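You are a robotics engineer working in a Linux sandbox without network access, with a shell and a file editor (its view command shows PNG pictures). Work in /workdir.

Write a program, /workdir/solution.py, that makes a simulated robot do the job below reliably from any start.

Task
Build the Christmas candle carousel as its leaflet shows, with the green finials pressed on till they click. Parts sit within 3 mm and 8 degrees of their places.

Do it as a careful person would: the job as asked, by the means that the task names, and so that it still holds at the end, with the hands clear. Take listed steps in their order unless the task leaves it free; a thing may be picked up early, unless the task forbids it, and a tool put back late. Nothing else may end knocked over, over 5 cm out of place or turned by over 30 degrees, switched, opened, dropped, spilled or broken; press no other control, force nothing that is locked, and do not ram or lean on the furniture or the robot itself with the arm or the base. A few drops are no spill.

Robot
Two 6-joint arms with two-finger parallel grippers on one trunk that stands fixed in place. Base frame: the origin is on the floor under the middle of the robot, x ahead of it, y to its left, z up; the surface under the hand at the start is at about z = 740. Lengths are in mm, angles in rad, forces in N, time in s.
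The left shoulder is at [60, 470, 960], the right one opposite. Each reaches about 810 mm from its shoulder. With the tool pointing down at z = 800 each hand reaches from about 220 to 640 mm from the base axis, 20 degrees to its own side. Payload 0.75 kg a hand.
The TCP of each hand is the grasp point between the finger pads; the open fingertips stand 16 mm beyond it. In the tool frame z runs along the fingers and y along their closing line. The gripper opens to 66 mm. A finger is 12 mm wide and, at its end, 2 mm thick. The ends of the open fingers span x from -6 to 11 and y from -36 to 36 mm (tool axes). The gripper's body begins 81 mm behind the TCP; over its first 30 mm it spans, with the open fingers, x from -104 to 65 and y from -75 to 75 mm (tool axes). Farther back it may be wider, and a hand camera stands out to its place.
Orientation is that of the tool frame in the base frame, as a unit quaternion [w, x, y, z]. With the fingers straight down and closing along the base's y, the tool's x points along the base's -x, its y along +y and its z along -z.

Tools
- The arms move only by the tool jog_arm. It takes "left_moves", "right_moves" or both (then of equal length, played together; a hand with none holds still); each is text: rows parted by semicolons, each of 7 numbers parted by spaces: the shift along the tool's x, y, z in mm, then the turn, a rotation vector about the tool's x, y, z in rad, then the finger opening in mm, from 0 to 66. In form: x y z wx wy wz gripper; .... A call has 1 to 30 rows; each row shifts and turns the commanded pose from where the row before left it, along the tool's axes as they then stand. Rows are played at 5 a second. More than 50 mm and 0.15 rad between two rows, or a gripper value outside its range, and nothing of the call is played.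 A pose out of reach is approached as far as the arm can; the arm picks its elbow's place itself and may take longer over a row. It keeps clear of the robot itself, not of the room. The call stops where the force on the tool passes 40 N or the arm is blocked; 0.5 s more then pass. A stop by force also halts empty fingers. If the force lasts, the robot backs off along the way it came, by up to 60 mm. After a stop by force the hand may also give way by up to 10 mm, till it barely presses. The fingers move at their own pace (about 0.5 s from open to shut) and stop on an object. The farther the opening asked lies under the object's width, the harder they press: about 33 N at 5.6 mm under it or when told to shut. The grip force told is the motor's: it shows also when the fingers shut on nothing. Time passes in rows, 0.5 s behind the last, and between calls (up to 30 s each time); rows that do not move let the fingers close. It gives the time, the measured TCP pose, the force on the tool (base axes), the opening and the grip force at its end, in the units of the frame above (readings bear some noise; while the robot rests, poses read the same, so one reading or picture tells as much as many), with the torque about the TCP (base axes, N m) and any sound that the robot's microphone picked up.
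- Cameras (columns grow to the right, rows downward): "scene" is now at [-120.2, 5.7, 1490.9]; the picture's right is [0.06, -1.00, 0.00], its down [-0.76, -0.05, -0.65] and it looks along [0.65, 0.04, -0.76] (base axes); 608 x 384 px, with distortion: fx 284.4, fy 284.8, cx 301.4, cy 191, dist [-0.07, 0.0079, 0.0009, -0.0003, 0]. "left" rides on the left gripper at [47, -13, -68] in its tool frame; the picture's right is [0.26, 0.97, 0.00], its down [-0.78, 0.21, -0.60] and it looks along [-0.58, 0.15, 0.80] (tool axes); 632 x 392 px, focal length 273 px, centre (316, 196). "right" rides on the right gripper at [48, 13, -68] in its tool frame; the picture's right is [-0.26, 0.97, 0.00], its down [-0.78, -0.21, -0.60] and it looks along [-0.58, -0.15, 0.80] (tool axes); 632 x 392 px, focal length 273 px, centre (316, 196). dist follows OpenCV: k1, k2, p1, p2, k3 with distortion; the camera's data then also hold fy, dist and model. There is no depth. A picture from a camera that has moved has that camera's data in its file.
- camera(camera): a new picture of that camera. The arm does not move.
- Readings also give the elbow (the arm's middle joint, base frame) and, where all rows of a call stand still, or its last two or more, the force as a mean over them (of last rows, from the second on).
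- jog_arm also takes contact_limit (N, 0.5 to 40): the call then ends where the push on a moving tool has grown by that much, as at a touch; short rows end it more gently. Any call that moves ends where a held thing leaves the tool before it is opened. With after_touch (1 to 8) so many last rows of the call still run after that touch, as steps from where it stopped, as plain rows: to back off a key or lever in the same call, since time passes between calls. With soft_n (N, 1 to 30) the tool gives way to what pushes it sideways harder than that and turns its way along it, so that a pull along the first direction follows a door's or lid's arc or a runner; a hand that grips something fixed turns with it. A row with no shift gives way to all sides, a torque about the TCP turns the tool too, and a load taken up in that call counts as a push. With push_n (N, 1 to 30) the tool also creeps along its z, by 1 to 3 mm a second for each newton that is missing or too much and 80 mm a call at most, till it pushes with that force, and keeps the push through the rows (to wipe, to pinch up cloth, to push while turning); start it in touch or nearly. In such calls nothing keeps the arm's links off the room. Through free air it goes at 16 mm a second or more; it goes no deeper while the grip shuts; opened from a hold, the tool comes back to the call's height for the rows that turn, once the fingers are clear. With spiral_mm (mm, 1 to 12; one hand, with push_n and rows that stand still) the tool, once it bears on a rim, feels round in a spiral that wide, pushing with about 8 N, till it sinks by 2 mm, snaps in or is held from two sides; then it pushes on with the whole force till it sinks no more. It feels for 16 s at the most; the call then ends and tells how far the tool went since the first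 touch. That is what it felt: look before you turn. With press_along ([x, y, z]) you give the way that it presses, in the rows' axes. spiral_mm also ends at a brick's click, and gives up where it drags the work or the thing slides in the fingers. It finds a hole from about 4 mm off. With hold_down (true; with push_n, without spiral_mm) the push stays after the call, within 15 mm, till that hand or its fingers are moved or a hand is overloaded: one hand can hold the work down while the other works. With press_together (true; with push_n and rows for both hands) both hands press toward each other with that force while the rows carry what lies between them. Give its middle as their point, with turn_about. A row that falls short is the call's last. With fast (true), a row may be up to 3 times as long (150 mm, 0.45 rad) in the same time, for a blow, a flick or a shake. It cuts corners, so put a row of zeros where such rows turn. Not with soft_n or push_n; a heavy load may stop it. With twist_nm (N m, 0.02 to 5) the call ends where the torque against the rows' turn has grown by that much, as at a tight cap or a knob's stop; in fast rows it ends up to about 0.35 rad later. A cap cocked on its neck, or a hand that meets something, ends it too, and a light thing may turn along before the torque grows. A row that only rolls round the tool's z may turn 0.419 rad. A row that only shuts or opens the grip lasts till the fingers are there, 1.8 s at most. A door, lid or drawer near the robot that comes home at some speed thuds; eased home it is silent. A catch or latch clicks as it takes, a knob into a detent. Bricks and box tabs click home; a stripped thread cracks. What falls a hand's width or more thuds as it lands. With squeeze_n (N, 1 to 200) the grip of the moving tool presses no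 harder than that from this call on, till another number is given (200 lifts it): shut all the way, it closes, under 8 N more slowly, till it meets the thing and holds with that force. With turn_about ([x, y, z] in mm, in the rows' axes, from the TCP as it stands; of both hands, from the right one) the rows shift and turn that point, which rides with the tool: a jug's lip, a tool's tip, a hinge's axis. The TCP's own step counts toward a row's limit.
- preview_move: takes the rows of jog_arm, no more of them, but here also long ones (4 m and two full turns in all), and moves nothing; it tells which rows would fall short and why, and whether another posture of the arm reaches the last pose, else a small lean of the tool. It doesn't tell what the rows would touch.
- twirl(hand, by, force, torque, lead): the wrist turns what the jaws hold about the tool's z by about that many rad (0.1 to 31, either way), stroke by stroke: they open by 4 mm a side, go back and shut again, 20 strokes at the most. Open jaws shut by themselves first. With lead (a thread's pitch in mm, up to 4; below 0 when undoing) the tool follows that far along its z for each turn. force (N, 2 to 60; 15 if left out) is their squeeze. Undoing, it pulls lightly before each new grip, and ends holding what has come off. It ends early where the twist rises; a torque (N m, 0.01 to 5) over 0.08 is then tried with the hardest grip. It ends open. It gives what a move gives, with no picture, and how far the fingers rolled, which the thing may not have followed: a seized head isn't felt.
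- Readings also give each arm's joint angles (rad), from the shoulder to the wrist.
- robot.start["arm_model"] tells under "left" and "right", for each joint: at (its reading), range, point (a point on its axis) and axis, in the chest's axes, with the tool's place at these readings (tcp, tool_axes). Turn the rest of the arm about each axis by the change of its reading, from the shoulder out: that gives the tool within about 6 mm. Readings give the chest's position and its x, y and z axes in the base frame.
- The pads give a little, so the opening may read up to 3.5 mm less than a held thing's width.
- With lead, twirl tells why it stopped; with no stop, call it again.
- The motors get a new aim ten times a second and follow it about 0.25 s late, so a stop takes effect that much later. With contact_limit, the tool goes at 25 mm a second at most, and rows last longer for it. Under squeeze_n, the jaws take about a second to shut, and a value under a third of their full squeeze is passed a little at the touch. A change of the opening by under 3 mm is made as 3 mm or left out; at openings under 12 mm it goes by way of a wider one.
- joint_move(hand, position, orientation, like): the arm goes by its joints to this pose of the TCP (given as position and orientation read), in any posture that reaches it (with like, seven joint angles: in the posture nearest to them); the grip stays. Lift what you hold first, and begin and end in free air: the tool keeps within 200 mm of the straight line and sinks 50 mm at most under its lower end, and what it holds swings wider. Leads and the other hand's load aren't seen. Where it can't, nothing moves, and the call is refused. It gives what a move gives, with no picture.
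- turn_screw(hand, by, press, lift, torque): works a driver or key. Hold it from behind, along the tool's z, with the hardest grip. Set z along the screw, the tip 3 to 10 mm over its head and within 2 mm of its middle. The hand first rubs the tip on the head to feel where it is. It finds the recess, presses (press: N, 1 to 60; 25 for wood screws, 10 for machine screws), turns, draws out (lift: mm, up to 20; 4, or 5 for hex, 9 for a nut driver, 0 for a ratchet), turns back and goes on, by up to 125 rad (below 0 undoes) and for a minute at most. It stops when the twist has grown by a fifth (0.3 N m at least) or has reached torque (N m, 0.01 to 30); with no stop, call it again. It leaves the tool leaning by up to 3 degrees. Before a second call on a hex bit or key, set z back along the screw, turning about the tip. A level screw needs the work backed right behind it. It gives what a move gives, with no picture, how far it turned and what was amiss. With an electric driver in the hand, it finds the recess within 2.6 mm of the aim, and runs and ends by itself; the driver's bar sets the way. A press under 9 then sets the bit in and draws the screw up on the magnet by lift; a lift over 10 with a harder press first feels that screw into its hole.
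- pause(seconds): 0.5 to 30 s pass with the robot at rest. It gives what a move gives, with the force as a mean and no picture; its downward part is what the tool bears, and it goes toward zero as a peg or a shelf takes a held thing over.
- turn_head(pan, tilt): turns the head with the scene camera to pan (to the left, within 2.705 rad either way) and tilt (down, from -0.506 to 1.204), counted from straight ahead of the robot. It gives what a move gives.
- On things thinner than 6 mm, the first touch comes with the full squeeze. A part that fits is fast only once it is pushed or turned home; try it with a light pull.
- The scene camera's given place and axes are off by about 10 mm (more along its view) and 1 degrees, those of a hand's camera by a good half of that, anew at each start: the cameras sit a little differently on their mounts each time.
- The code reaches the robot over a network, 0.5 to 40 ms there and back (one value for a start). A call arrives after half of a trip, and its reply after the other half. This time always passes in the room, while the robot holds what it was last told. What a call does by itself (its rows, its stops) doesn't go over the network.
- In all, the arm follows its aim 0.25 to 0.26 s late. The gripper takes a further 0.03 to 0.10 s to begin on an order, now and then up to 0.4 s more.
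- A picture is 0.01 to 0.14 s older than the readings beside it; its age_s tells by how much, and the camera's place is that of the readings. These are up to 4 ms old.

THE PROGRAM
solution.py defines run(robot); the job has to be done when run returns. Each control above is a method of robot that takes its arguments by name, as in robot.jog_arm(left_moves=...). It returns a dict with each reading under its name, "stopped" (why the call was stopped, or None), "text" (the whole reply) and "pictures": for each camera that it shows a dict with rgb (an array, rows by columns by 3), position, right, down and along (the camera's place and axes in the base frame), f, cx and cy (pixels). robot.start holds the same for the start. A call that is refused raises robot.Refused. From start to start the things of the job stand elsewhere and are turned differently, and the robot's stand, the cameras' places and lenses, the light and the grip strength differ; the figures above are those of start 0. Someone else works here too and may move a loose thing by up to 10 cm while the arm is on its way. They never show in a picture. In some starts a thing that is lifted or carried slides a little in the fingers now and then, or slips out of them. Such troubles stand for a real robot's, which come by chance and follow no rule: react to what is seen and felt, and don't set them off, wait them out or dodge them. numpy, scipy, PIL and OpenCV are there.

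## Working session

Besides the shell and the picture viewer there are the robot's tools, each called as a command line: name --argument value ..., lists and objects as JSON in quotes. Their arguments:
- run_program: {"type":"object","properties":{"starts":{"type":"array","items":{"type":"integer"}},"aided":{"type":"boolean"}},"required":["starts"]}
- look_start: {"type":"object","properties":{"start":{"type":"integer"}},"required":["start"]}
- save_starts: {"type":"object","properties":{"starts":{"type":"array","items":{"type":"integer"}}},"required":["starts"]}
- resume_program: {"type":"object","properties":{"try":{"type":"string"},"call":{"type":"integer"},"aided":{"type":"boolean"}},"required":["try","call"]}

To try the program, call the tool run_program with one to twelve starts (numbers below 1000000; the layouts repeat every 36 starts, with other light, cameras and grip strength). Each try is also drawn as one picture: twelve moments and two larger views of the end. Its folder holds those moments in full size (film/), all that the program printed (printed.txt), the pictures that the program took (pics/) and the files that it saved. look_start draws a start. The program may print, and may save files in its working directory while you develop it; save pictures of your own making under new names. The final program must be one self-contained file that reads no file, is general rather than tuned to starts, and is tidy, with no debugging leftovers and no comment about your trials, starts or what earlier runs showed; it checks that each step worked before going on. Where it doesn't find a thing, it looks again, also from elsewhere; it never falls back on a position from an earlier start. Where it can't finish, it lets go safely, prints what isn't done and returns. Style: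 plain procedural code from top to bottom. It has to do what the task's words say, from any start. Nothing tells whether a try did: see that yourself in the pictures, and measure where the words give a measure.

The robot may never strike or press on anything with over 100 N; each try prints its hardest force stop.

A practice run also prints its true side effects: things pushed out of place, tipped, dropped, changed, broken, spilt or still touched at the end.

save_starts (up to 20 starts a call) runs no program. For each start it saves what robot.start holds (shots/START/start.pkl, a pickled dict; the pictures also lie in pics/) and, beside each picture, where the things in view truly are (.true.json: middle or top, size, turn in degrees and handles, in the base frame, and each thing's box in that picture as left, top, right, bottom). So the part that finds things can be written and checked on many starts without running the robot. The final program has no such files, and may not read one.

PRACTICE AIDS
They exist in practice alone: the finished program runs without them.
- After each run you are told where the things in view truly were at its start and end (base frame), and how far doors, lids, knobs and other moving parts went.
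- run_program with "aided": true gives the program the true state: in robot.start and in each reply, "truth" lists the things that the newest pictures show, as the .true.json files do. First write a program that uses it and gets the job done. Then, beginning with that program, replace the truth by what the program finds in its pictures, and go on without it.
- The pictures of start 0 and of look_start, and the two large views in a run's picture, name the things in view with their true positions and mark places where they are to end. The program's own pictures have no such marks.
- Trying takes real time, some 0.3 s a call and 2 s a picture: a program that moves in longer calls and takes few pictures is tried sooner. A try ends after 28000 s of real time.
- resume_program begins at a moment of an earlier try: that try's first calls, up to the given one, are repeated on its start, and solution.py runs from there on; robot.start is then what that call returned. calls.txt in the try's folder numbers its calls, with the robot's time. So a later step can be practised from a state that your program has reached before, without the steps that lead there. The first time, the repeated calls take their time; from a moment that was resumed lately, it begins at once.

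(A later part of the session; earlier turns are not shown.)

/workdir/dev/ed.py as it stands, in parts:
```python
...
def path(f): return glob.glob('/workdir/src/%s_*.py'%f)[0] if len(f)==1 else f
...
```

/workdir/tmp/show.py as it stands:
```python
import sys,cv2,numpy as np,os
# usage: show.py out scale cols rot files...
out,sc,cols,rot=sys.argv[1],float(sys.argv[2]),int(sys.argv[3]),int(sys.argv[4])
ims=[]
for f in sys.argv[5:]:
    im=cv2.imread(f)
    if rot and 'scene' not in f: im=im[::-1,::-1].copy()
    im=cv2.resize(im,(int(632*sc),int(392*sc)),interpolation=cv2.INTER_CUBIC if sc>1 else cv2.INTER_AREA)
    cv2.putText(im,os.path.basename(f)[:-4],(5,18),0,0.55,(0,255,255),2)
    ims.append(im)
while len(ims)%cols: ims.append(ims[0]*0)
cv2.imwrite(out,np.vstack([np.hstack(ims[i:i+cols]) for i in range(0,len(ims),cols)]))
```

run_program --starts '[396,397,398,399,400,401,402,403,404,405,406,407]'

```text
start 396: the program ran to its end; ended at 1621 s after 1340 calls; force stops 0; side effects: none; picture: runs/040_start396/film.png
truly, at the start (base frame, mm): turned pillar middle [554.0, 435.0, 811.0], turned -87.0 degrees; carousel candle middle [500.0, 432.0, 782.0], turned -87.0 degrees; turned pillar middle [557.0, 381.0, 811.0], turned -87.0 degrees; carousel candle middle [503.0, 378.0, 782.0], turned -87.0 degrees; turned pillar middle [560.0, 327.0, 811.0], turned -87.0 degrees; carousel candle middle [506.0, 324.0, 782.0], turned -87.0 degrees; turned pillar middle [564.0, 273.0, 811.0], turned -87.0 degrees; carousel candle middle [510.0, 270.0, 782.0], turned -87.0 degrees; carol singer middle [464.0, 386.0, 783.0], turned -158.0 degrees; carol singer middle [428.0, 491.0, 749.0], turned 1.0 degrees; carol singer middle [382.0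, 279.0, 783.0], turned -100.0 degrees; carousel platform middle [552.0, -131.0, 831.0], turned -95.0 degrees; red top cross middle [380.0, -135.0, 769.0], turned -95.0 degrees; wooden rotor middle [471.0, -308.0, 777.0], turned -90.0 degrees; green finial middle [316.0, 496.0, 748.0], turned 109.0 degrees; green finial middle [380.0, 248.0, 766.0], turned 85.0 degrees
truly, at the end (base frame, mm): turned pillar middle [380.0, 127.0, 826.0], turned -130.0 degrees; carousel candle middle [410.0, 184.0, 796.0], turned -125.0 degrees; turned pillar middle [474.0, 173.0, 826.0], turned -139.0 degrees; carousel candle middle [369.0, 65.0, 796.0], turned -36.0 degrees; turned pillar middle [425.0, 34.0, 826.0], turned -109.0 degrees; carousel candle middle [529.0, 141.0, 796.0], turned 120.0 degrees; turned pillar middle [518.0, 79.0, 826.0], turned -101.0 degrees; carousel candle middle [487.0, 23.0, 796.0], turned -7.0 degrees; carol singer middle [476.0, 117.0, 805.0], turned 21.0 degrees; carol singer middle [423.0, 120.0, 805.0], turned -56.0 degrees; carol singer middle [447.0, 72.0, 805.0], turned -137.0 degrees; carousel platform middle [449.0, 103.0, 846.0], turned -4.0 degrees; red top cross middle [449.0, 103.0, 884.0], turned -64.0 degrees; wooden rotor middle [449.0, 103.0, 933.0], turned 56.0 degrees; green finial middle [380.0, 127.0, 894.0], turned -124.0 degrees; green finial middle [425.0, 34.0, 894.0], turned -123.0 degrees

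start 397: the program ran to its end; ended at 1541 s after 1272 calls; force stops 0; side effects: none; picture: runs/040_start397/film.png
truly, at the start (base frame, mm): turned pillar middle [536.0, 436.0, 811.0], turned -90.0 degrees; carousel candle middle [482.0, 436.0, 782.0], turned -90.0 degrees; turned pillar middle [536.0, 382.0, 811.0], turned -90.0 degrees; carousel candle middle [482.0, 382.0, 782.0], turned -90.0 degrees; turned pillar middle [536.0, 328.0, 811.0], turned -90.0 degrees; carousel candle middle [482.0, 328.0, 782.0], turned -90.0 degrees; turned pillar middle [536.0, 274.0, 811.0], turned -90.0 degrees; carousel candle middle [482.0, 274.0, 782.0], turned -90.0 degrees; carol singer middle [575.0, 211.0, 749.0], turned -155.0 degrees; carol singer middle [320.0, 417.0, 749.0], turned 112.0 degrees; carol singer middle [568.0, 351.0, 765.0], turned -18.0 degrees; carousel platform middle [537.0, -99.0, 831.0], turned -84.0 degrees; red top cross middle [346.0, -179.0, 769.0], turned 10.0 degrees; wooden rotor middle [533.0, -294.0, 776.0], turned 172.0 degrees; green finial middle [327.0, 451.0, 748.0], turned 167.0 degrees; green finial middle [391.0, 339.0, 766.0], turned 85.0 degrees
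truly, at the end (base frame, mm): turned pillar middle [395.0, 108.0, 826.0], turned -114.0 degrees; carousel candle middle [426.0, 163.0, 796.0], turned -125.0 degrees; turned pillar middle [490.0, 151.0, 826.0], turned -140.0 degrees; carousel candle middle [383.0, 46.0, 796.0], turned -27.0 degrees; turned pillar middle [438.0, 14.0, 826.0], turned -112.0 degrees; carousel candle middle [544.0, 120.0, 796.0], turned 93.0 degrees; turned pillar middle [532.0, 57.0, 826.0], turned -168.0 degrees; carousel candle middle [501.0, 2.0, 796.0], turned -4.0 degrees; carol singer middle [438.0, 100.0, 805.0], turned -166.0 degrees; carol singer middle [491.0, 97.0, 805.0], turned -117.0 degrees; carol singer middle [462.0, 52.0, 805.0], turned -175.0 degrees; carousel platform middle [464.0, 83.0, 846.0], turned -3.0 degrees; red top cross middle [463.0, 83.0, 884.0], turned 115.0 degrees; wooden rotor middle [464.0, 83.0, 933.0], turned -79.0 degrees; green finial middle [438.0, 14.0, 894.0], turned -169.0 degrees; green finial middle [532.0, 57.0, 894.0], turned 50.0 degrees

start 398: the program ran to its end; ended at 1627 s after 1322 calls; force stops 0; side effects: none; picture: runs/040_start398/film.png
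truly, at the start (base frame, mm): turned pillar middle [613.0, 376.0, 811.0], turned -91.0 degrees; carousel candle middle [559.0, 377.0, 782.0], turned -91.0 degrees; turned pillar middle [612.0, 322.0, 811.0], turned -91.0 degrees; carousel candle middle [558.0, 323.0, 782.0], turned -91.0 degrees; turned pillar middle [611.0, 268.0, 811.0], turned -91.0 degrees; carousel candle middle [558.0, 269.0, 782.0], turned -91.0 degrees; turned pillar middle [611.0, 214.0, 811.0], turned -91.0 degrees; carousel candle middle [557.0, 215.0, 782.0], turned -91.0 degrees; carol singer middle [386.0, 306.0, 749.0], turned -78.0 degrees; carol singer middle [587.0, 440.0, 749.0], turned -173.0 degrees; carol singer middle [412.0, 212.0, 765.0], turned 54.0 degrees; carousel platform middle [571.0, -149.0, 831.0], turned -88.0 degrees; red top cross middle [401.0, -175.0, 769.0], turned -88.0 degrees; wooden rotor middle [589.0, -350.0, 776.0], turned -169.0 degrees; green finial middle [410.0, 369.0, 748.0], turned 114.0 degrees; green finial middle [541.0, 428.0, 752.0], turned 154.0 degrees
truly, at the end (base frame, mm): turned pillar middle [567.0, 39.0, 826.0], turned -52.0 degrees; carousel candle middle [454.0, 138.0, 796.0], turned -105.0 degrees; turned pillar middle [426.0, 81.0, 826.0], turned -120.0 degrees; carousel candle middle [418.0, 17.0, 796.0], turned -86.0 degrees; turned pillar middle [517.0, 130.0, 826.0], turned -147.0 degrees; carousel candle middle [575.0, 101.0, 796.0], turned 149.0 degrees; turned pillar middle [474.0, -11.0, 826.0], turned -115.0 degrees; carousel candle middle [538.0, -19.0, 796.0], turned 49.0 degrees; carol singer middle [523.0, 75.0, 805.0], turned -39.0 degrees; carol singer middle [469.0, 75.0, 805.0], turned 93.0 degrees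; carol singer middle [496.0, 29.0, 805.0], turned 68.0 degrees; carousel platform middle [496.0, 60.0, 846.0], turned -120.0 degrees; red top cross middle [496.0, 60.0, 884.0], turned 29.0 degrees; wooden rotor middle [496.0, 60.0, 933.0], turned -60.0 degrees; green finial middle [426.0, 81.0, 894.0], turned 154.0 degrees; green finial middle [517.0, 130.0, 894.0], turned -43.0 degrees

start 399: the program ran to its end; ended at 1369 s after 1152 calls; force stops 0; side effects: none; picture: runs/040_start399/film.png
truly, at the start (base frame, mm): turned pillar middle [545.0, 324.0, 811.0], turned -92.0 degrees; carousel candle middle [491.0, 326.0, 782.0], turned -92.0 degrees; turned pillar middle [542.0, 270.0, 811.0], turned -92.0 degrees; carousel candle middle [488.0, 272.0, 782.0], turned -92.0 degrees; turned pillar middle [540.0, 216.0, 811.0], turned -92.0 degrees; carousel candle middle [486.0, 218.0, 782.0], turned -92.0 degrees; turned pillar middle [538.0, 162.0, 811.0], turned -92.0 degrees; carousel candle middle [484.0, 164.0, 782.0], turned -92.0 degrees; carol singer middle [457.0, 285.0, 783.0], turned -139.0 degrees; carol singer middle [451.0, 209.0, 783.0], turned -7.0 degrees; carol singer middle [408.0, 150.0, 783.0], turned -16.0 degrees; carousel platform middle [552.0, -215.0, 831.0], turned -89.0 degrees; red top cross middle [361.0, -250.0, 769.0], turned -3.0 degrees; wooden rotor middle [519.0, -354.0, 776.0], turned -89.0 degrees; green finial middle [368.0, 436.0, 748.0], turned 100.0 degrees; green finial middle [381.0, 222.0, 766.0], turned 149.0 degrees
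truly, at the end (base frame, mm): turned pillar middle [377.0, 35.0, 826.0], turned -131.0 degrees; carousel candle middle [410.0, 91.0, 796.0], turned -178.0 degrees; turned pillar middle [472.0, 79.0, 826.0], turned -147.0 degrees; carousel candle middle [366.0, -28.0, 796.0], turned -94.0 degrees; turned pillar middle [422.0, -59.0, 826.0], turned -122.0 degrees; carousel candle middle [527.0, 48.0, 796.0], turned 136.0 degrees; turned pillar middle [516.0, -16.0, 826.0], turned 132.0 degrees; carousel candle middle [485.0, -71.0, 796.0], turned -5.0 degrees; carol singer middle [420.0, 28.0, 805.0], turned -178.0 degrees; carol singer middle [474.0, 24.0, 805.0], turned -123.0 degrees; carol singer middle [445.0, -20.0, 805.0], turned 61.0 degrees; carousel platform middle [446.0, 10.0, 846.0], turned -3.0 degrees; red top cross middle [446.0, 10.0, 884.0], turned -65.0 degrees; wooden rotor middle [446.0, 10.0, 933.0], turned 11.0 degrees; green finial middle [377.0, 35.0, 894.0], turned 105.0 degrees; green finial middle [472.0, 79.0, 894.0], turned 81.0 degrees

start 400: the program ran to its end; ended at 1611 s after 1361 calls; force stops 0; side effects: none; picture: runs/040_start400/film.png
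truly, at the start (base frame, mm): turned pillar middle [586.0, 286.0, 811.0], turned -90.0 degrees; carousel candle middle [532.0, 286.0, 782.0], turned -90.0 degrees; turned pillar middle [586.0, 232.0, 811.0], turned -90.0 degrees; carousel candle middle [532.0, 232.0, 782.0], turned -90.0 degrees; turned pillar middle [586.0, 178.0, 811.0], turned -90.0 degrees; carousel candle middle [532.0, 178.0, 782.0], turned -90.0 degrees; turned pillar middle [586.0, 124.0, 811.0], turned -90.0 degrees; carousel candle middle [532.0, 124.0, 782.0], turned -90.0 degrees; carol singer middle [505.0, 348.0, 749.0], turned 1.0 degrees; carol singer middle [488.0, 266.0, 783.0], turned 12.0 degrees; carol singer middle [458.0, 117.0, 783.0], turned 76.0 degrees; carousel platform middle [572.0, -256.0, 831.0], turned -88.0 degrees; red top cross middle [378.0, -316.0, 769.0], turned 29.0 degrees; wooden rotor middle [581.0, -455.0, 776.0], turned -175.0 degrees; green finial middle [461.0, 371.0, 748.0], turned -180.0 degrees; green finial middle [436.0, 251.0, 766.0], turned -101.0 degrees
truly, at the end (base frame, mm): turned pillar middle [476.0, 30.0, 826.0], turned -120.0 degrees; carousel candle middle [420.0, -1.0, 796.0], turned -86.0 degrees; turned pillar middle [430.0, -63.0, 826.0], turned -161.0 degrees; carousel candle middle [539.0, 40.0, 796.0], turned -101.0 degrees; turned pillar middle [569.0, -16.0, 826.0], turned 163.0 degrees; carousel candle middle [460.0, -120.0, 796.0], turned -47.0 degrees; turned pillar middle [524.0, -110.0, 826.0], turned -132.0 degrees; carol singer middle [483.0, -13.0, 805.0], turned -164.0 degrees; carol singer middle [485.0, -67.0, 805.0], turned -32.0 degrees; carol singer middle [531.0, -38.0, 805.0], turned 149.0 degrees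; carousel platform middle [499.0, -39.0, 846.0], turned -28.0 degrees; red top cross middle [500.0, -40.0, 884.0], turned -26.0 degrees; wooden rotor middle [499.0, -39.0, 933.0], turned -103.0 degrees; green finial middle [430.0, -63.0, 894.0], turned 163.0 degrees; green finial middle [569.0, -16.0, 894.0], turned 162.0 degrees; green finial middle [476.0, 30.0, 894.0], turned 62.0 degrees

start 401: the program ran to its end; ended at 2138 s after 1402 calls; force stops 0; side effects: none; picture: runs/040_start401/film.png
truly, at the start (base frame, mm): turned pillar middle [486.0, 336.0, 811.0], turned -90.0 degrees; carousel candle middle [432.0, 336.0, 782.0], turned -90.0 degrees; turned pillar middle [486.0, 282.0, 811.0], turned -90.0 degrees; carousel candle middle [432.0, 282.0, 782.0], turned -90.0 degrees; turned pillar middle [486.0, 228.0, 811.0], turned -90.0 degrees; carousel candle middle [432.0, 228.0, 782.0], turned -90.0 degrees; turned pillar middle [486.0, 174.0, 811.0], turned -90.0 degrees; carousel candle middle [432.0, 174.0, 782.0], turned -90.0 degrees; carol singer middle [318.0, 230.0, 783.0], turned 84.0 degrees; carol singer middle [364.0, 267.0, 783.0], turned 60.0 degrees; carol singer middle [379.0, 158.0, 783.0], turned 18.0 degrees; carousel platform middle [497.0, -192.0, 831.0], turned -83.0 degrees; red top cross middle [302.0, -257.0, 769.0], turned -26.0 degrees; wooden rotor middle [523.0, -377.0, 776.0], turned 22.0 degrees; green finial middle [369.0, 388.0, 748.0], turned 88.0 degrees; green finial middle [453.0, 374.0, 748.0], turned 83.0 degrees
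truly, at the end (base frame, mm): turned pillar middle [327.0, 35.0, 826.0], turned -130.0 degrees; carousel candle middle [437.0, -68.0, 796.0], turned -118.0 degrees; turned pillar middle [420.0, 82.0, 826.0], turned -153.0 degrees; carousel candle middle [357.0, 91.0, 796.0], turned -153.0 degrees; turned pillar middle [374.0, -58.0, 826.0], turned -118.0 degrees; carousel candle middle [318.0, -28.0, 796.0], turned -48.0 degrees; turned pillar middle [467.0, -11.0, 826.0], turned 147.0 degrees; carousel candle middle [477.0, 52.0, 796.0], turned -109.0 degrees; carol singer middle [380.0, -14.0, 805.0], turned 27.0 degrees; carol singer middle [384.0, 40.0, 805.0], turned -102.0 degrees; carol singer middle [428.0, 10.0, 805.0], turned -141.0 degrees; carousel platform middle [397.0, 12.0, 846.0], turned -34.0 degrees; red top cross middle [397.0, 12.0, 884.0], turned 27.0 degrees; wooden rotor middle [397.0, 12.0, 933.0], turned 71.0 degrees; green finial middle [420.0, 82.0, 894.0], turned -35.0 degrees; green finial middle [327.0, 35.0, 894.0], turned -173.0 degrees

start 402: the program ran to its end; ended at 1532 s after 1263 calls; force stops 0; side effects: none; picture: runs/040_start402/film.png
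truly, at the start (base frame, mm): turned pillar middle [514.0, 422.0, 811.0], turned -98.0 degrees; carousel candle middle [461.0, 429.0, 782.0], turned -98.0 degrees; turned pillar middle [507.0, 368.0, 811.0], turned -98.0 degrees; carousel candle middle [454.0, 376.0, 782.0], turned -98.0 degrees; turned pillar middle [500.0, 315.0, 811.0], turned -98.0 degrees; carousel candle middle [446.0, 322.0, 782.0], turned -98.0 degrees; turned pillar middle [493.0, 261.0, 811.0], turned -98.0 degrees; carousel candle middle [439.0, 269.0, 782.0], turned -98.0 degrees; carol singer middle [365.0, 538.0, 749.0], turned 119.0 degrees; carol singer middle [549.0, 404.0, 765.0], turned -141.0 degrees; carol singer middle [329.0, 395.0, 783.0], turned -32.0 degrees; carousel platform middle [537.0, -100.0, 831.0], turned -85.0 degrees; red top cross middle [338.0, -164.0, 769.0], turned 145.0 degrees; wooden rotor middle [571.0, -302.0, 776.0], turned 57.0 degrees; green finial middle [337.0, 502.0, 748.0], turned 88.0 degrees; green finial middle [408.0, 263.0, 766.0], turned -121.0 degrees
truly, at the end (base frame, mm): turned pillar middle [380.0, 133.0, 827.0], turned -143.0 degrees; carousel candle middle [409.0, 190.0, 796.0], turned 169.0 degrees; turned pillar middle [473.0, 181.0, 826.0], turned -143.0 degrees; carousel candle middle [371.0, 70.0, 796.0], turned -85.0 degrees; turned pillar middle [427.0, 41.0, 826.0], turned -113.0 degrees; carousel candle middle [529.0, 151.0, 796.0], turned 94.0 degrees; turned pillar middle [520.0, 88.0, 827.0], turned -129.0 degrees; carousel candle middle [490.0, 32.0, 796.0], turned -18.0 degrees; carol singer middle [425.0, 129.0, 805.0], turned -5.0 degrees; carol singer middle [478.0, 124.0, 805.0], turned -98.0 degrees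; carol singer middle [446.0, 80.0, 805.0], turned 143.0 degrees; carousel platform middle [450.0, 111.0, 846.0], turned -6.0 degrees; red top cross middle [450.0, 111.0, 884.0], turned 117.0 degrees; wooden rotor middle [450.0, 111.0, 933.0], turned 146.0 degrees; green finial middle [380.0, 134.0, 894.0], turned -88.0 degrees; green finial middle [427.0, 41.0, 894.0], turned -173.0 degrees

start 403: the program ran to its end; ended at 1486 s after 1238 calls; force stops 1, the hardest at 40 N; side effects: none; picture: runs/040_start403/film.png
truly, at the start (base frame, mm): turned pillar middle [570.0, 277.0, 811.0], turned -98.0 degrees; carousel candle middle [517.0, 284.0, 782.0], turned -98.0 degrees; turned pillar middle [563.0, 223.0, 811.0], turned -98.0 degrees; carousel candle middle [509.0, 231.0, 782.0], turned -98.0 degrees; turned pillar middle [555.0, 170.0, 811.0], turned -98.0 degrees; carousel candle middle [502.0, 177.0, 782.0], turned -98.0 degrees; turned pillar middle [548.0, 116.0, 811.0], turned -98.0 degrees; carousel candle middle [494.0, 124.0, 782.0], turned -98.0 degrees; carol singer middle [343.0, 211.0, 749.0], turned -96.0 degrees; carol singer middle [452.0, 211.0, 783.0], turned -98.0 degrees; carol singer middle [424.0, 75.0, 749.0], turned -17.0 degrees; carousel platform middle [541.0, -246.0, 831.0], turned -84.0 degrees; red top cross middle [373.0, -283.0, 769.0], turned -84.0 degrees; wooden rotor middle [515.0, -443.0, 777.0], turned 169.0 degrees; green finial middle [472.0, 313.0, 766.0], turned -56.0 degrees; green finial middle [417.0, 278.0, 766.0], turned 69.0 degrees
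truly, at the end (base frame, mm): turned pillar middle [437.0, 2.0, 826.0], turned -124.0 degrees; carousel candle middle [380.0, -28.0, 796.0], turned -146.0 degrees; turned pillar middle [391.0, -91.0, 826.0], turned -159.0 degrees; turned pillar middle [530.0, -44.0, 826.0], turned 160.0 degrees; carousel candle middle [421.0, -148.0, 796.0], turned -55.0 degrees; turned pillar middle [484.0, -137.0, 826.0], turned -106.0 degrees; carousel candle middle [541.0, -107.0, 796.0], turned 25.0 degrees; carol singer middle [441.0, -43.0, 805.0], turned 9.0 degrees; carol singer middle [491.0, -63.0, 805.0], turned -162.0 degrees; carol singer middle [448.0, -96.0, 805.0], turned 165.0 degrees; carousel platform middle [460.0, -68.0, 846.0], turned -22.0 degrees; red top cross middle [461.0, -68.0, 884.0], turned -27.0 degrees; wooden rotor middle [460.0, -67.0, 933.0], turned -142.0 degrees; green finial middle [484.0, -137.0, 894.0], turned 129.0 degrees; green finial middle [391.0, -91.0, 894.0], turned -176.0 degrees; green finial middle [437.0, 2.0, 894.0], turned 152.0 degrees

start 404: the program ran to its end; ended at 1429 s after 1205 calls; force stops 0; side effects: none; picture: runs/040_start404/film.png
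truly, at the start (base frame, mm): turned pillar middle [586.0, 336.0, 811.0], turned -90.0 degrees; carousel candle middle [532.0, 336.0, 782.0], turned -90.0 degrees; turned pillar middle [586.0, 282.0, 811.0], turned -90.0 degrees; carousel candle middle [532.0, 282.0, 782.0], turned -90.0 degrees; turned pillar middle [586.0, 228.0, 811.0], turned -90.0 degrees; carousel candle middle [532.0, 228.0, 782.0], turned -90.0 degrees; turned pillar middle [586.0, 174.0, 811.0], turned -90.0 degrees; carousel candle middle [532.0, 174.0, 782.0], turned -90.0 degrees; carol singer middle [475.0, 281.0, 783.0], turned 140.0 degrees; carol singer middle [455.0, 166.0, 783.0], turned -63.0 degrees; carol singer middle [463.0, 240.0, 783.0], turned 117.0 degrees; carousel platform middle [595.0, -191.0, 831.0], turned -88.0 degrees; red top cross middle [397.0, -242.0, 769.0], turned -91.0 degrees; wooden rotor middle [565.0, -330.0, 776.0], turned -88.0 degrees; green finial middle [464.0, 430.0, 748.0], turned 134.0 degrees; green finial middle [500.0, 384.0, 748.0], turned 89.0 degrees
truly, at the end (base frame, mm): turned pillar middle [431.0, 37.0, 826.0], turned -126.0 degrees; carousel candle middle [463.0, 92.0, 796.0], turned -96.0 degrees; turned pillar middle [526.0, 80.0, 826.0], turned -148.0 degrees; carousel candle middle [420.0, -26.0, 796.0], turned -88.0 degrees; turned pillar middle [475.0, -58.0, 826.0], turned -121.0 degrees; carousel candle middle [580.0, 49.0, 796.0], turned 144.0 degrees; turned pillar middle [569.0, -14.0, 826.0], turned 165.0 degrees; carousel candle middle [538.0, -69.0, 796.0], turned 8.0 degrees; carol singer middle [474.0, 28.0, 805.0], turned 53.0 degrees; carol singer middle [499.0, -19.0, 805.0], turned -89.0 degrees; carol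 singer middle [527.0, 25.0, 805.0], turned 0.0 degrees; carousel platform middle [500.0, 11.0, 846.0], turned -123.0 degrees; red top cross middle [500.0, 11.0, 884.0], turned 24.0 degrees; wooden rotor middle [500.0, 11.0, 933.0], turned -18.0 degrees; green finial middle [526.0, 80.0, 894.0], turned 93.0 degrees; green finial middle [431.0, 37.0, 894.0], turned 0.0 degrees

start 405: the program ran to its end; ended at 1441 s after 1185 calls; force stops 0; side effects: none; picture: runs/040_start405/film.png
truly, at the start (base frame, mm): turned pillar middle [447.0, 436.0, 811.0], turned -86.0 degrees; carousel candle middle [393.0, 433.0, 782.0], turned -86.0 degrees; turned pillar middle [450.0, 383.0, 811.0], turned -86.0 degrees; carousel candle middle [396.0, 379.0, 782.0], turned -86.0 degrees; turned pillar middle [454.0, 329.0, 811.0], turned -86.0 degrees; carousel candle middle [400.0, 325.0, 782.0], turned -86.0 degrees; turned pillar middle [457.0, 275.0, 811.0], turned -86.0 degrees; carousel candle middle [403.0, 271.0, 782.0], turned -86.0 degrees; carol singer middle [341.0, 402.0, 783.0], turned -86.0 degrees; carol singer middle [483.0, 455.0, 765.0], turned 50.0 degrees; carol singer middle [290.0, 381.0, 783.0], turned -143.0 degrees; carousel platform middle [487.0, -98.0, 831.0], turned -89.0 degrees; red top cross middle [317.0, -122.0, 769.0], turned -89.0 degrees; wooden rotor middle [496.0, -273.0, 776.0], turned 73.0 degrees; green finial middle [301.0, 514.0, 748.0], turned 154.0 degrees; green finial middle [342.0, 256.0, 766.0], turned 157.0 degrees
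truly, at the end (base frame, mm): turned pillar middle [331.0, 128.0, 826.0], turned -147.0 degrees; carousel candle middle [361.0, 185.0, 796.0], turned 170.0 degrees; turned pillar middle [424.0, 176.0, 826.0], turned -146.0 degrees; carousel candle middle [322.0, 65.0, 796.0], turned 11.0 degrees; turned pillar middle [378.0, 36.0, 826.0], turned -111.0 degrees; carousel candle middle [480.0, 147.0, 796.0], turned -145.0 degrees; turned pillar middle [471.0, 83.0, 826.0], turned 133.0 degrees; carousel candle middle [441.0, 27.0, 796.0], turned 154.0 degrees; carol singer middle [429.0, 120.0, 805.0], turned 59.0 degrees; carol singer middle [376.0, 122.0, 805.0], turned -104.0 degrees; carol singer middle [400.0, 74.0, 805.0], turned -177.0 degrees; carousel platform middle [401.0, 106.0, 846.0], turned -123.0 degrees; red top cross middle [401.0, 105.0, 884.0], turned -63.0 degrees; wooden rotor middle [401.0, 105.0, 933.0], turned -153.0 degrees; green finial middle [424.0, 176.0, 894.0], turned 36.0 degrees; green finial middle [331.0, 128.0, 894.0], turned -106.0 degrees

start 406: the program ran to its end; ended at 1523 s after 1270 calls; force stops 0; side effects: none; picture: runs/040_start406/film.png
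truly, at the start (base frame, mm): turned pillar middle [586.0, 336.0, 811.0], turned -90.0 degrees; carousel candle middle [532.0, 336.0, 782.0], turned -90.0 degrees; turned pillar middle [586.0, 282.0, 811.0], turned -90.0 degrees; carousel candle middle [532.0, 282.0, 782.0], turned -90.0 degrees; turned pillar middle [586.0, 228.0, 811.0], turned -90.0 degrees; carousel candle middle [532.0, 228.0, 782.0], turned -90.0 degrees; turned pillar middle [586.0, 174.0, 811.0], turned -90.0 degrees; carousel candle middle [532.0, 174.0, 782.0], turned -90.0 degrees; carol singer middle [626.0, 302.0, 765.0], turned -133.0 degrees; carol singer middle [456.0, 197.0, 783.0], turned -80.0 degrees; carol singer middle [454.0, 116.0, 749.0], turned 0.0 degrees; carousel platform middle [586.0, -214.0, 831.0], turned -93.0 degrees; red top cross middle [415.0, -224.0, 769.0], turned -93.0 degrees; wooden rotor middle [543.0, -349.0, 776.0], turned -93.0 degrees; green finial middle [436.0, 391.0, 748.0], turned 152.0 degrees; green finial middle [479.0, 268.0, 766.0], turned -86.0 degrees
truly, at the end (base frame, mm): turned pillar middle [440.0, 3.0, 826.0], turned -130.0 degrees; carousel candle middle [469.0, 61.0, 796.0], turned -92.0 degrees; turned pillar middle [533.0, 51.0, 826.0], turned -153.0 degrees; carousel candle middle [431.0, -59.0, 796.0], turned -4.0 degrees; turned pillar middle [488.0, -89.0, 826.0], turned -157.0 degrees; carousel candle middle [589.0, 23.0, 796.0], turned 141.0 degrees; turned pillar middle [580.0, -41.0, 826.0], turned -152.0 degrees; carousel candle middle [551.0, -98.0, 796.0], turned -33.0 degrees; carol singer middle [484.0, -2.0, 805.0], turned -31.0 degrees; carol singer middle [510.0, -50.0, 805.0], turned 74.0 degrees; carol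 singer middle [538.0, -4.0, 805.0], turned 50.0 degrees; carousel platform middle [511.0, -19.0, 846.0], turned -122.0 degrees; red top cross middle [511.0, -19.0, 884.0], turned 27.0 degrees; wooden rotor middle [511.0, -19.0, 933.0], turned -16.0 degrees; green finial middle [533.0, 51.0, 894.0], turned 64.0 degrees; green finial middle [488.0, -89.0, 894.0], turned 144.0 degrees

start 407: the program ran to its end; ended at 1348 s after 1136 calls; force stops 0; side effects: none; picture: runs/040_start407/film.png
truly, at the start (base frame, mm): turned pillar middle [558.0, 332.0, 811.0], turned -92.0 degrees; carousel candle middle [504.0, 334.0, 782.0], turned -92.0 degrees; turned pillar middle [556.0, 278.0, 811.0], turned -92.0 degrees; carousel candle middle [502.0, 280.0, 782.0], turned -92.0 degrees; turned pillar middle [554.0, 224.0, 811.0], turned -92.0 degrees; carousel candle middle [500.0, 226.0, 782.0], turned -92.0 degrees; turned pillar middle [552.0, 170.0, 811.0], turned -92.0 degrees; carousel candle middle [498.0, 172.0, 782.0], turned -92.0 degrees; carol singer middle [449.0, 309.0, 783.0], turned -92.0 degrees; carol singer middle [392.0, 122.0, 749.0], turned -6.0 degrees; carol singer middle [464.0, 162.0, 783.0], turned -28.0 degrees; carousel platform middle [547.0, -215.0, 831.0], turned -84.0 degrees; red top cross middle [341.0, -262.0, 769.0], turned 89.0 degrees; wooden rotor middle [526.0, -355.0, 776.0], turned -84.0 degrees; green finial middle [350.0, 411.0, 748.0], turned 177.0 degrees; green finial middle [410.0, 270.0, 766.0], turned 54.0 degrees
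truly, at the end (base frame, mm): turned pillar middle [381.0, 23.0, 827.0], turned -130.0 degrees; carousel candle middle [411.0, 80.0, 796.0], turned -87.0 degrees; turned pillar middle [474.0, 71.0, 826.0], turned -154.0 degrees; carousel candle middle [372.0, -39.0, 796.0], turned -85.0 degrees; turned pillar middle [428.0, -69.0, 826.0], turned -122.0 degrees; turned pillar middle [521.0, -22.0, 827.0], turned 141.0 degrees; carousel candle middle [491.0, -78.0, 796.0], turned -1.0 degrees; carol singer middle [435.0, -26.0, 805.0], turned -133.0 degrees; carol singer middle [436.0, 28.0, 805.0], turned 47.0 degrees; carol singer middle [482.0, 0.0, 805.0], turned -166.0 degrees; carousel platform middle [451.0, 1.0, 846.0], turned -31.0 degrees; red top cross middle [451.0, 1.0, 884.0], turned 27.0 degrees; wooden rotor middle [451.0, 1.0, 933.0], turned -16.0 degrees; green finial middle [474.0, 71.0, 894.0], turned 81.0 degrees; green finial middle [428.0, -69.0, 894.0], turned -170.0 degrees; green finial middle [522.0, -22.0, 894.0], turned 116.0 degrees
```

```bash
cd /workdir; wc -c runs/040_*/printed.txt; cat > dev/ends.py <<'E'
import sys,glob,os
from PIL import Image,ImageDraw
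run=sys.argv[1]
ds=sorted(glob.glob('/workdir/runs/%s_*'%run))
W,H=420,300
out=Image.new('RGB',(W*4,H*((len(ds)+3)//4)))
for i,d in enumerate(ds):
    fs=sorted(glob.glob(d+'/pics/*.png')+glob.glob(d+'/pics/*.jpg'),key=lambda f:int(os.path.basename(f).split('_')[0]))
    im=Image.open(fs[-1]).convert('RGB')
    w,h=im.size
    im=im.crop((w//2-274,0,w//2+274,h)).resize((W,H))
    ImageDraw.Draw(im).text((4,4),os.path.basename(d)+' '+os.path.basename(fs[-1]),fill='yellow')
    out.paste(im,(i%4*W,i//4*H))
out.save('/workdir/tmp/ends.png')
E
ls runs/040_start401/pics | wc -l; ls runs/040_start401/pics | sort -n | tail -4; python3 dev/ends.py 040; awk '{d=$2-p; if(d>15) print $1,$2,d,$4; p=$2}' runs/040_start401/calls.txt | head -40
```

```text
0 runs/040_start396/printed.txt
0 runs/040_start397/printed.txt
0 runs/040_start398/printed.txt
0 runs/040_start399/printed.txt
0 runs/040_start400/printed.txt
0 runs/040_start401/printed.txt
0 runs/040_start402/printed.txt
0 runs/040_start403/printed.txt
0 runs/040_start404/printed.txt
0 runs/040_start405/printed.txt
0 runs/040_start406/printed.txt
0 runs/040_start407/printed.txt
0 total
694
1459_right.json
1459_right.png
1466_right.json
1466_right.png
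186 246.9 31.1 jog_arm
566 705.6 21.6 jog_arm
711 890.0 20.6 jog_arm
714 910.7 20.6 jog_arm
717 929.2 18.4 jog_arm
720 948.3 19 jog_arm
729 985.4 19.3 jog_arm
732 1003.3 17.8 jog_arm
735 1021.4 18 jog_arm
738 1039.1 17.6 jog_arm
741 1057.3 18.1 jog_arm
747 1083.0 18.1 jog_arm
750 1101.2 18.1 jog_arm
756 1132.7 22.1 jog_arm
759 1154.0 21.2 jog_arm
762 1175.3 21.2 jog_arm
765 1195.4 20 jog_arm
768 1216.2 20.7 jog_arm
771 1237.2 20.8 jog_arm
774 1256.3 19 jog_arm
783 1293.9 19.7 jog_arm
789 1322.2 19.1 jog_arm
792 1341.7 19.5 jog_arm
1051 1704.7 31.1 jog_arm
1090 1772.3 26 jog_arm
```

View /workdir/tmp/ends.png

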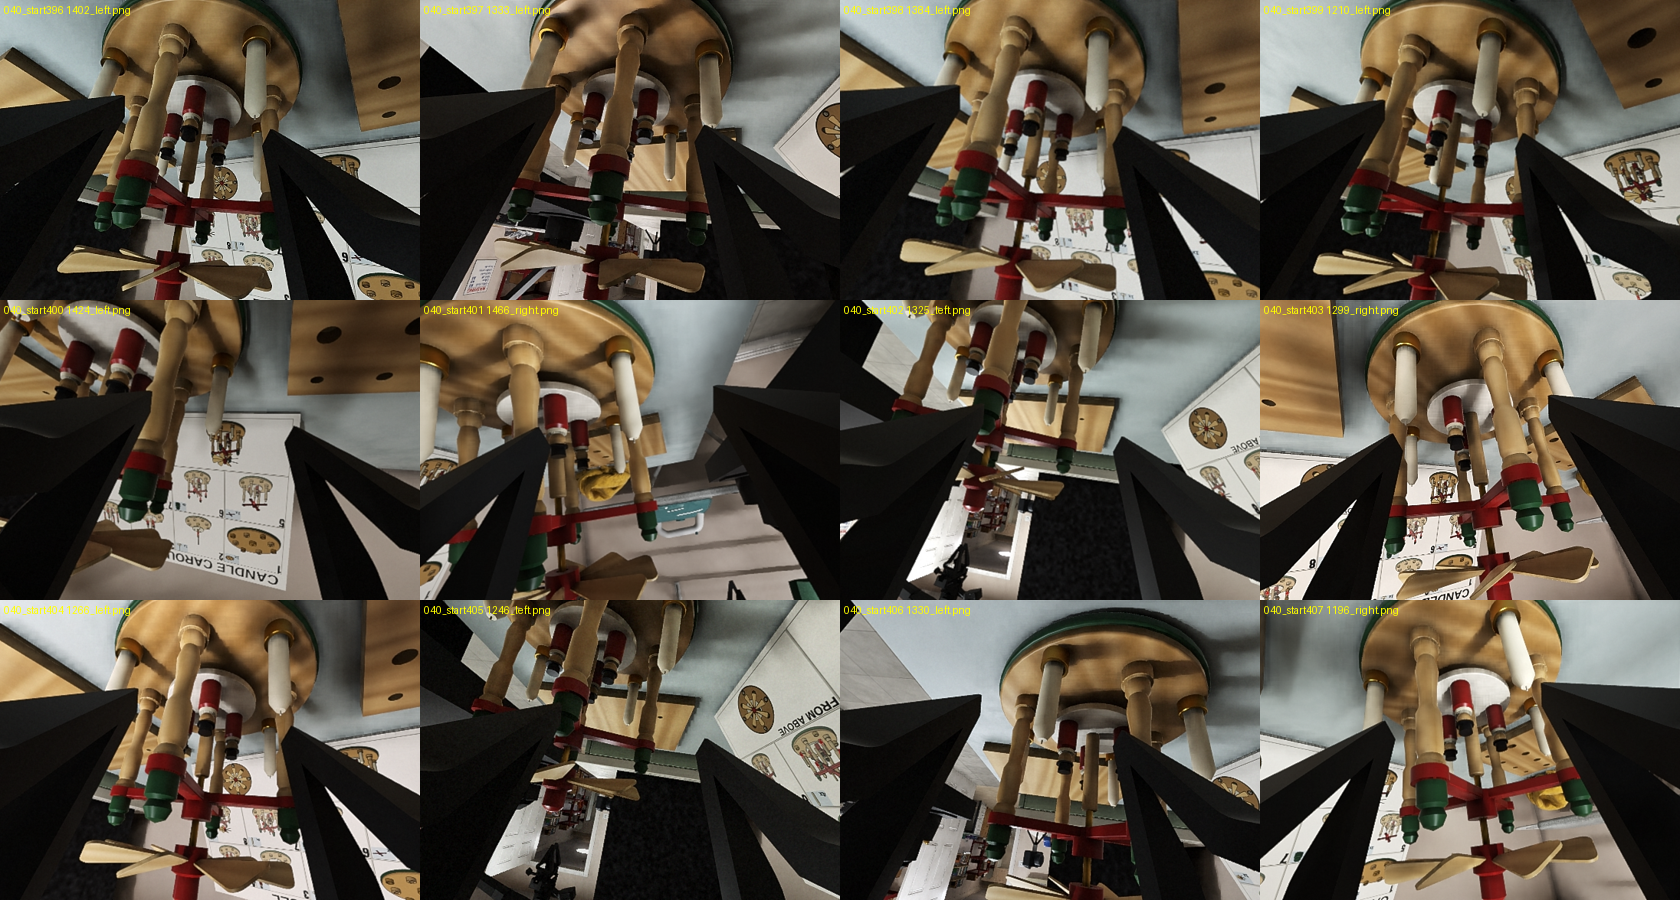

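```bash
cd /workdir && cat dev/show.py; sed -n 690,830p runs/040_start401/calls.txt | awk '{printf "%s:%s ",$1,substr($4,1,3)}'; echo; ls runs/040_start401/pics/*.png | xargs -n1 basename | sort -n | awk -F_ '$1>700 && $1<900' | tr '\n' ' '
```

```text
# show.py run scale cols view ids...   (scale>5: crop round the first thing; suffix r = raw)
from common import *
D=load(sys.argv[1]);sc=float(sys.argv[2]);ims=[];labels=[]
for a in sys.argv[4:]:
    i=int(a.rstrip('r'));dr=[d for d in D['draws'] if any(k==i for k,_ in d['views'])]
    if dr:
        d=dr[-1];v=getview(i,dict(d['views'])[i])
        if d['tag']=='fingers': v['free'][:]=True
        mk=lambda L:[node(T,SHAPES[k] if k else v['parent']['shape']) for k,T in L]
        th=mk(d['things']);box=None;s=sc
        if sc>5:
            c=apply(inverse(world(v))@th[0]['T'],th[0]['shape']['middle']);r=(th[0]['shape']['reach']+15)*v['f']/max(c[2],50);c=project(v,c);s=sc/(2*r);box=(c[0]-r,c[1]-r,2*r+1e-6,2*r+1e-6)
        ims.append(draw(v,[] if a[-1]=='r' else th,mk(d['scene']),s,box));labels.append(f"{i} {d['tag']}")
    else:
        v=getview(i);ims.append(draw(v,[],[],sc) if sc<5 else draw(v,[],[],sc/392,(120,0,392.001,392.001)));labels.append(str(i))
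ims=[cv2.resize(m,ims[0].shape[1::-1]) for m in ims]
mosaic(ims,int(sys.argv[3]),'/workdir/tmp/a.png',labels)
690:cam 691:jog 692:joi 693:joi 694:jog 695:cam 696:jog 697:jog 698:cam 699:jog 700:jog 701:jog 702:jog 703:joi 704:joi 705:joi 706:joi 707:joi 708:jog 709:cam 710:cam 711:jog 712:cam 713:cam 714:jog 715:cam 716:cam 717:jog 718:cam 719:cam 720:jog 721:cam 722:cam 723:jog 724:cam 725:cam 726:jog 727:cam 728:cam 729:jog 730:cam 731:cam 732:jog 733:cam 734:cam 735:jog 736:cam 737:cam 738:jog 739:cam 740:cam 741:jog 742:cam 743:cam 744:jog 745:cam 746:cam 747:jog 748:cam 749:cam 750:jog 751:cam 752:cam 753:jog 754:cam 755:cam 756:jog 757:cam 758:cam 759:jog 760:cam 761:cam 762:jog 763:cam 764:cam 765:jog 766:cam 767:cam 768:jog 769:cam 770:cam 771:jog 772:cam 773:cam 774:jog 775:cam 776:cam 777:jog 778:cam 779:cam 780:jog 781:cam 782:cam 783:jog 784:cam 785:cam 786:jog 787:cam 788:cam 789:jog 790:cam 791:cam 792:jog 793:jog 794:cam 795:joi 796:joi 797:joi 798:joi 799:joi 800:joi 801:joi 802:joi 803:jog 804:cam 805:cam 806:jog 807:cam 808:cam 809:jog 810:jog 811:jog 812:cam 813:cam 814:joi 815:joi 816:joi 817:joi 818:joi 819:joi 820:joi 821:jog 822:cam 823:joi 824:joi 825:jog 826:cam 827:joi 828:joi 829:joi 830:jog 
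704_left.png 716_left.png 717_right.png 719_left.png 720_right.png 723_left.png 724_right.png 728_left.png 729_right.png 737_right.png 740_right.png 745_right.png 748_right.png 759_right.png 760_left.png 763_right.png 764_left.png 766_right.png 767_left.png 769_right.png 770_left.png 773_right.png 774_left.png 776_right.png 777_left.png 779_right.png 780_left.png 782_right.png 783_left.png 786_right.png 787_left.png 789_right.png 790_left.png 792_right.png 793_left.png 796_right.png 797_left.png 799_right.png 800_left.png 802_right.png 803_left.png 805_right.png 806_left.png 808_right.png 809_left.png 812_right.png 813_left.png 815_right.png 816_left.png 818_right.png 819_left.png 822_right.png 823_left.png 825_right.png 826_left.png 828_right.png 829_left.png 831_right.png 832_left.png 835_right.png 836_left.png 838_right.png 839_left.png 841_right.png 842_left.png 844_right.png 845_left.png 847_right.png 848_left.png 852_right.png 862_right.png 863_left.png 865_right.png 866_left.png 870_right.png 871_left.png 880_right.png 884_right.png 889_left.png 896_left.png 
```

```bash
cd /workdir && cat > dev/sheet.py <<'E'
import sys,glob,os
from PIL import Image,ImageDraw
r,s=sys.argv[1].split('_');d='/workdir/runs/%03d_start%s/pics/'%(int(r),s)
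cols=int(sys.argv[2]);ids=sys.argv[3:]
W=1500//cols;H=W*392//632
out=Image.new('RGB',(W*cols,H*((len(ids)+cols-1)//cols)))
for i,k in enumerate(ids):
    f=(glob.glob(d+k+'_*.png')+glob.glob(d+k.zfill(3)+'_*.png'))[0]
    im=Image.open(f).convert('RGB').resize((W,H))
    ImageDraw.Draw(im).text((4,4),os.path.basename(f),fill='yellow')
    out.paste(im,(i%cols*W,i//cols*H))
out.save('/workdir/tmp/a.png')
E
python3 dev/sheet.py 40_401 3 748 759 760 769 770 790 813 847 848 852 862 863
```

```text
(no output)
```

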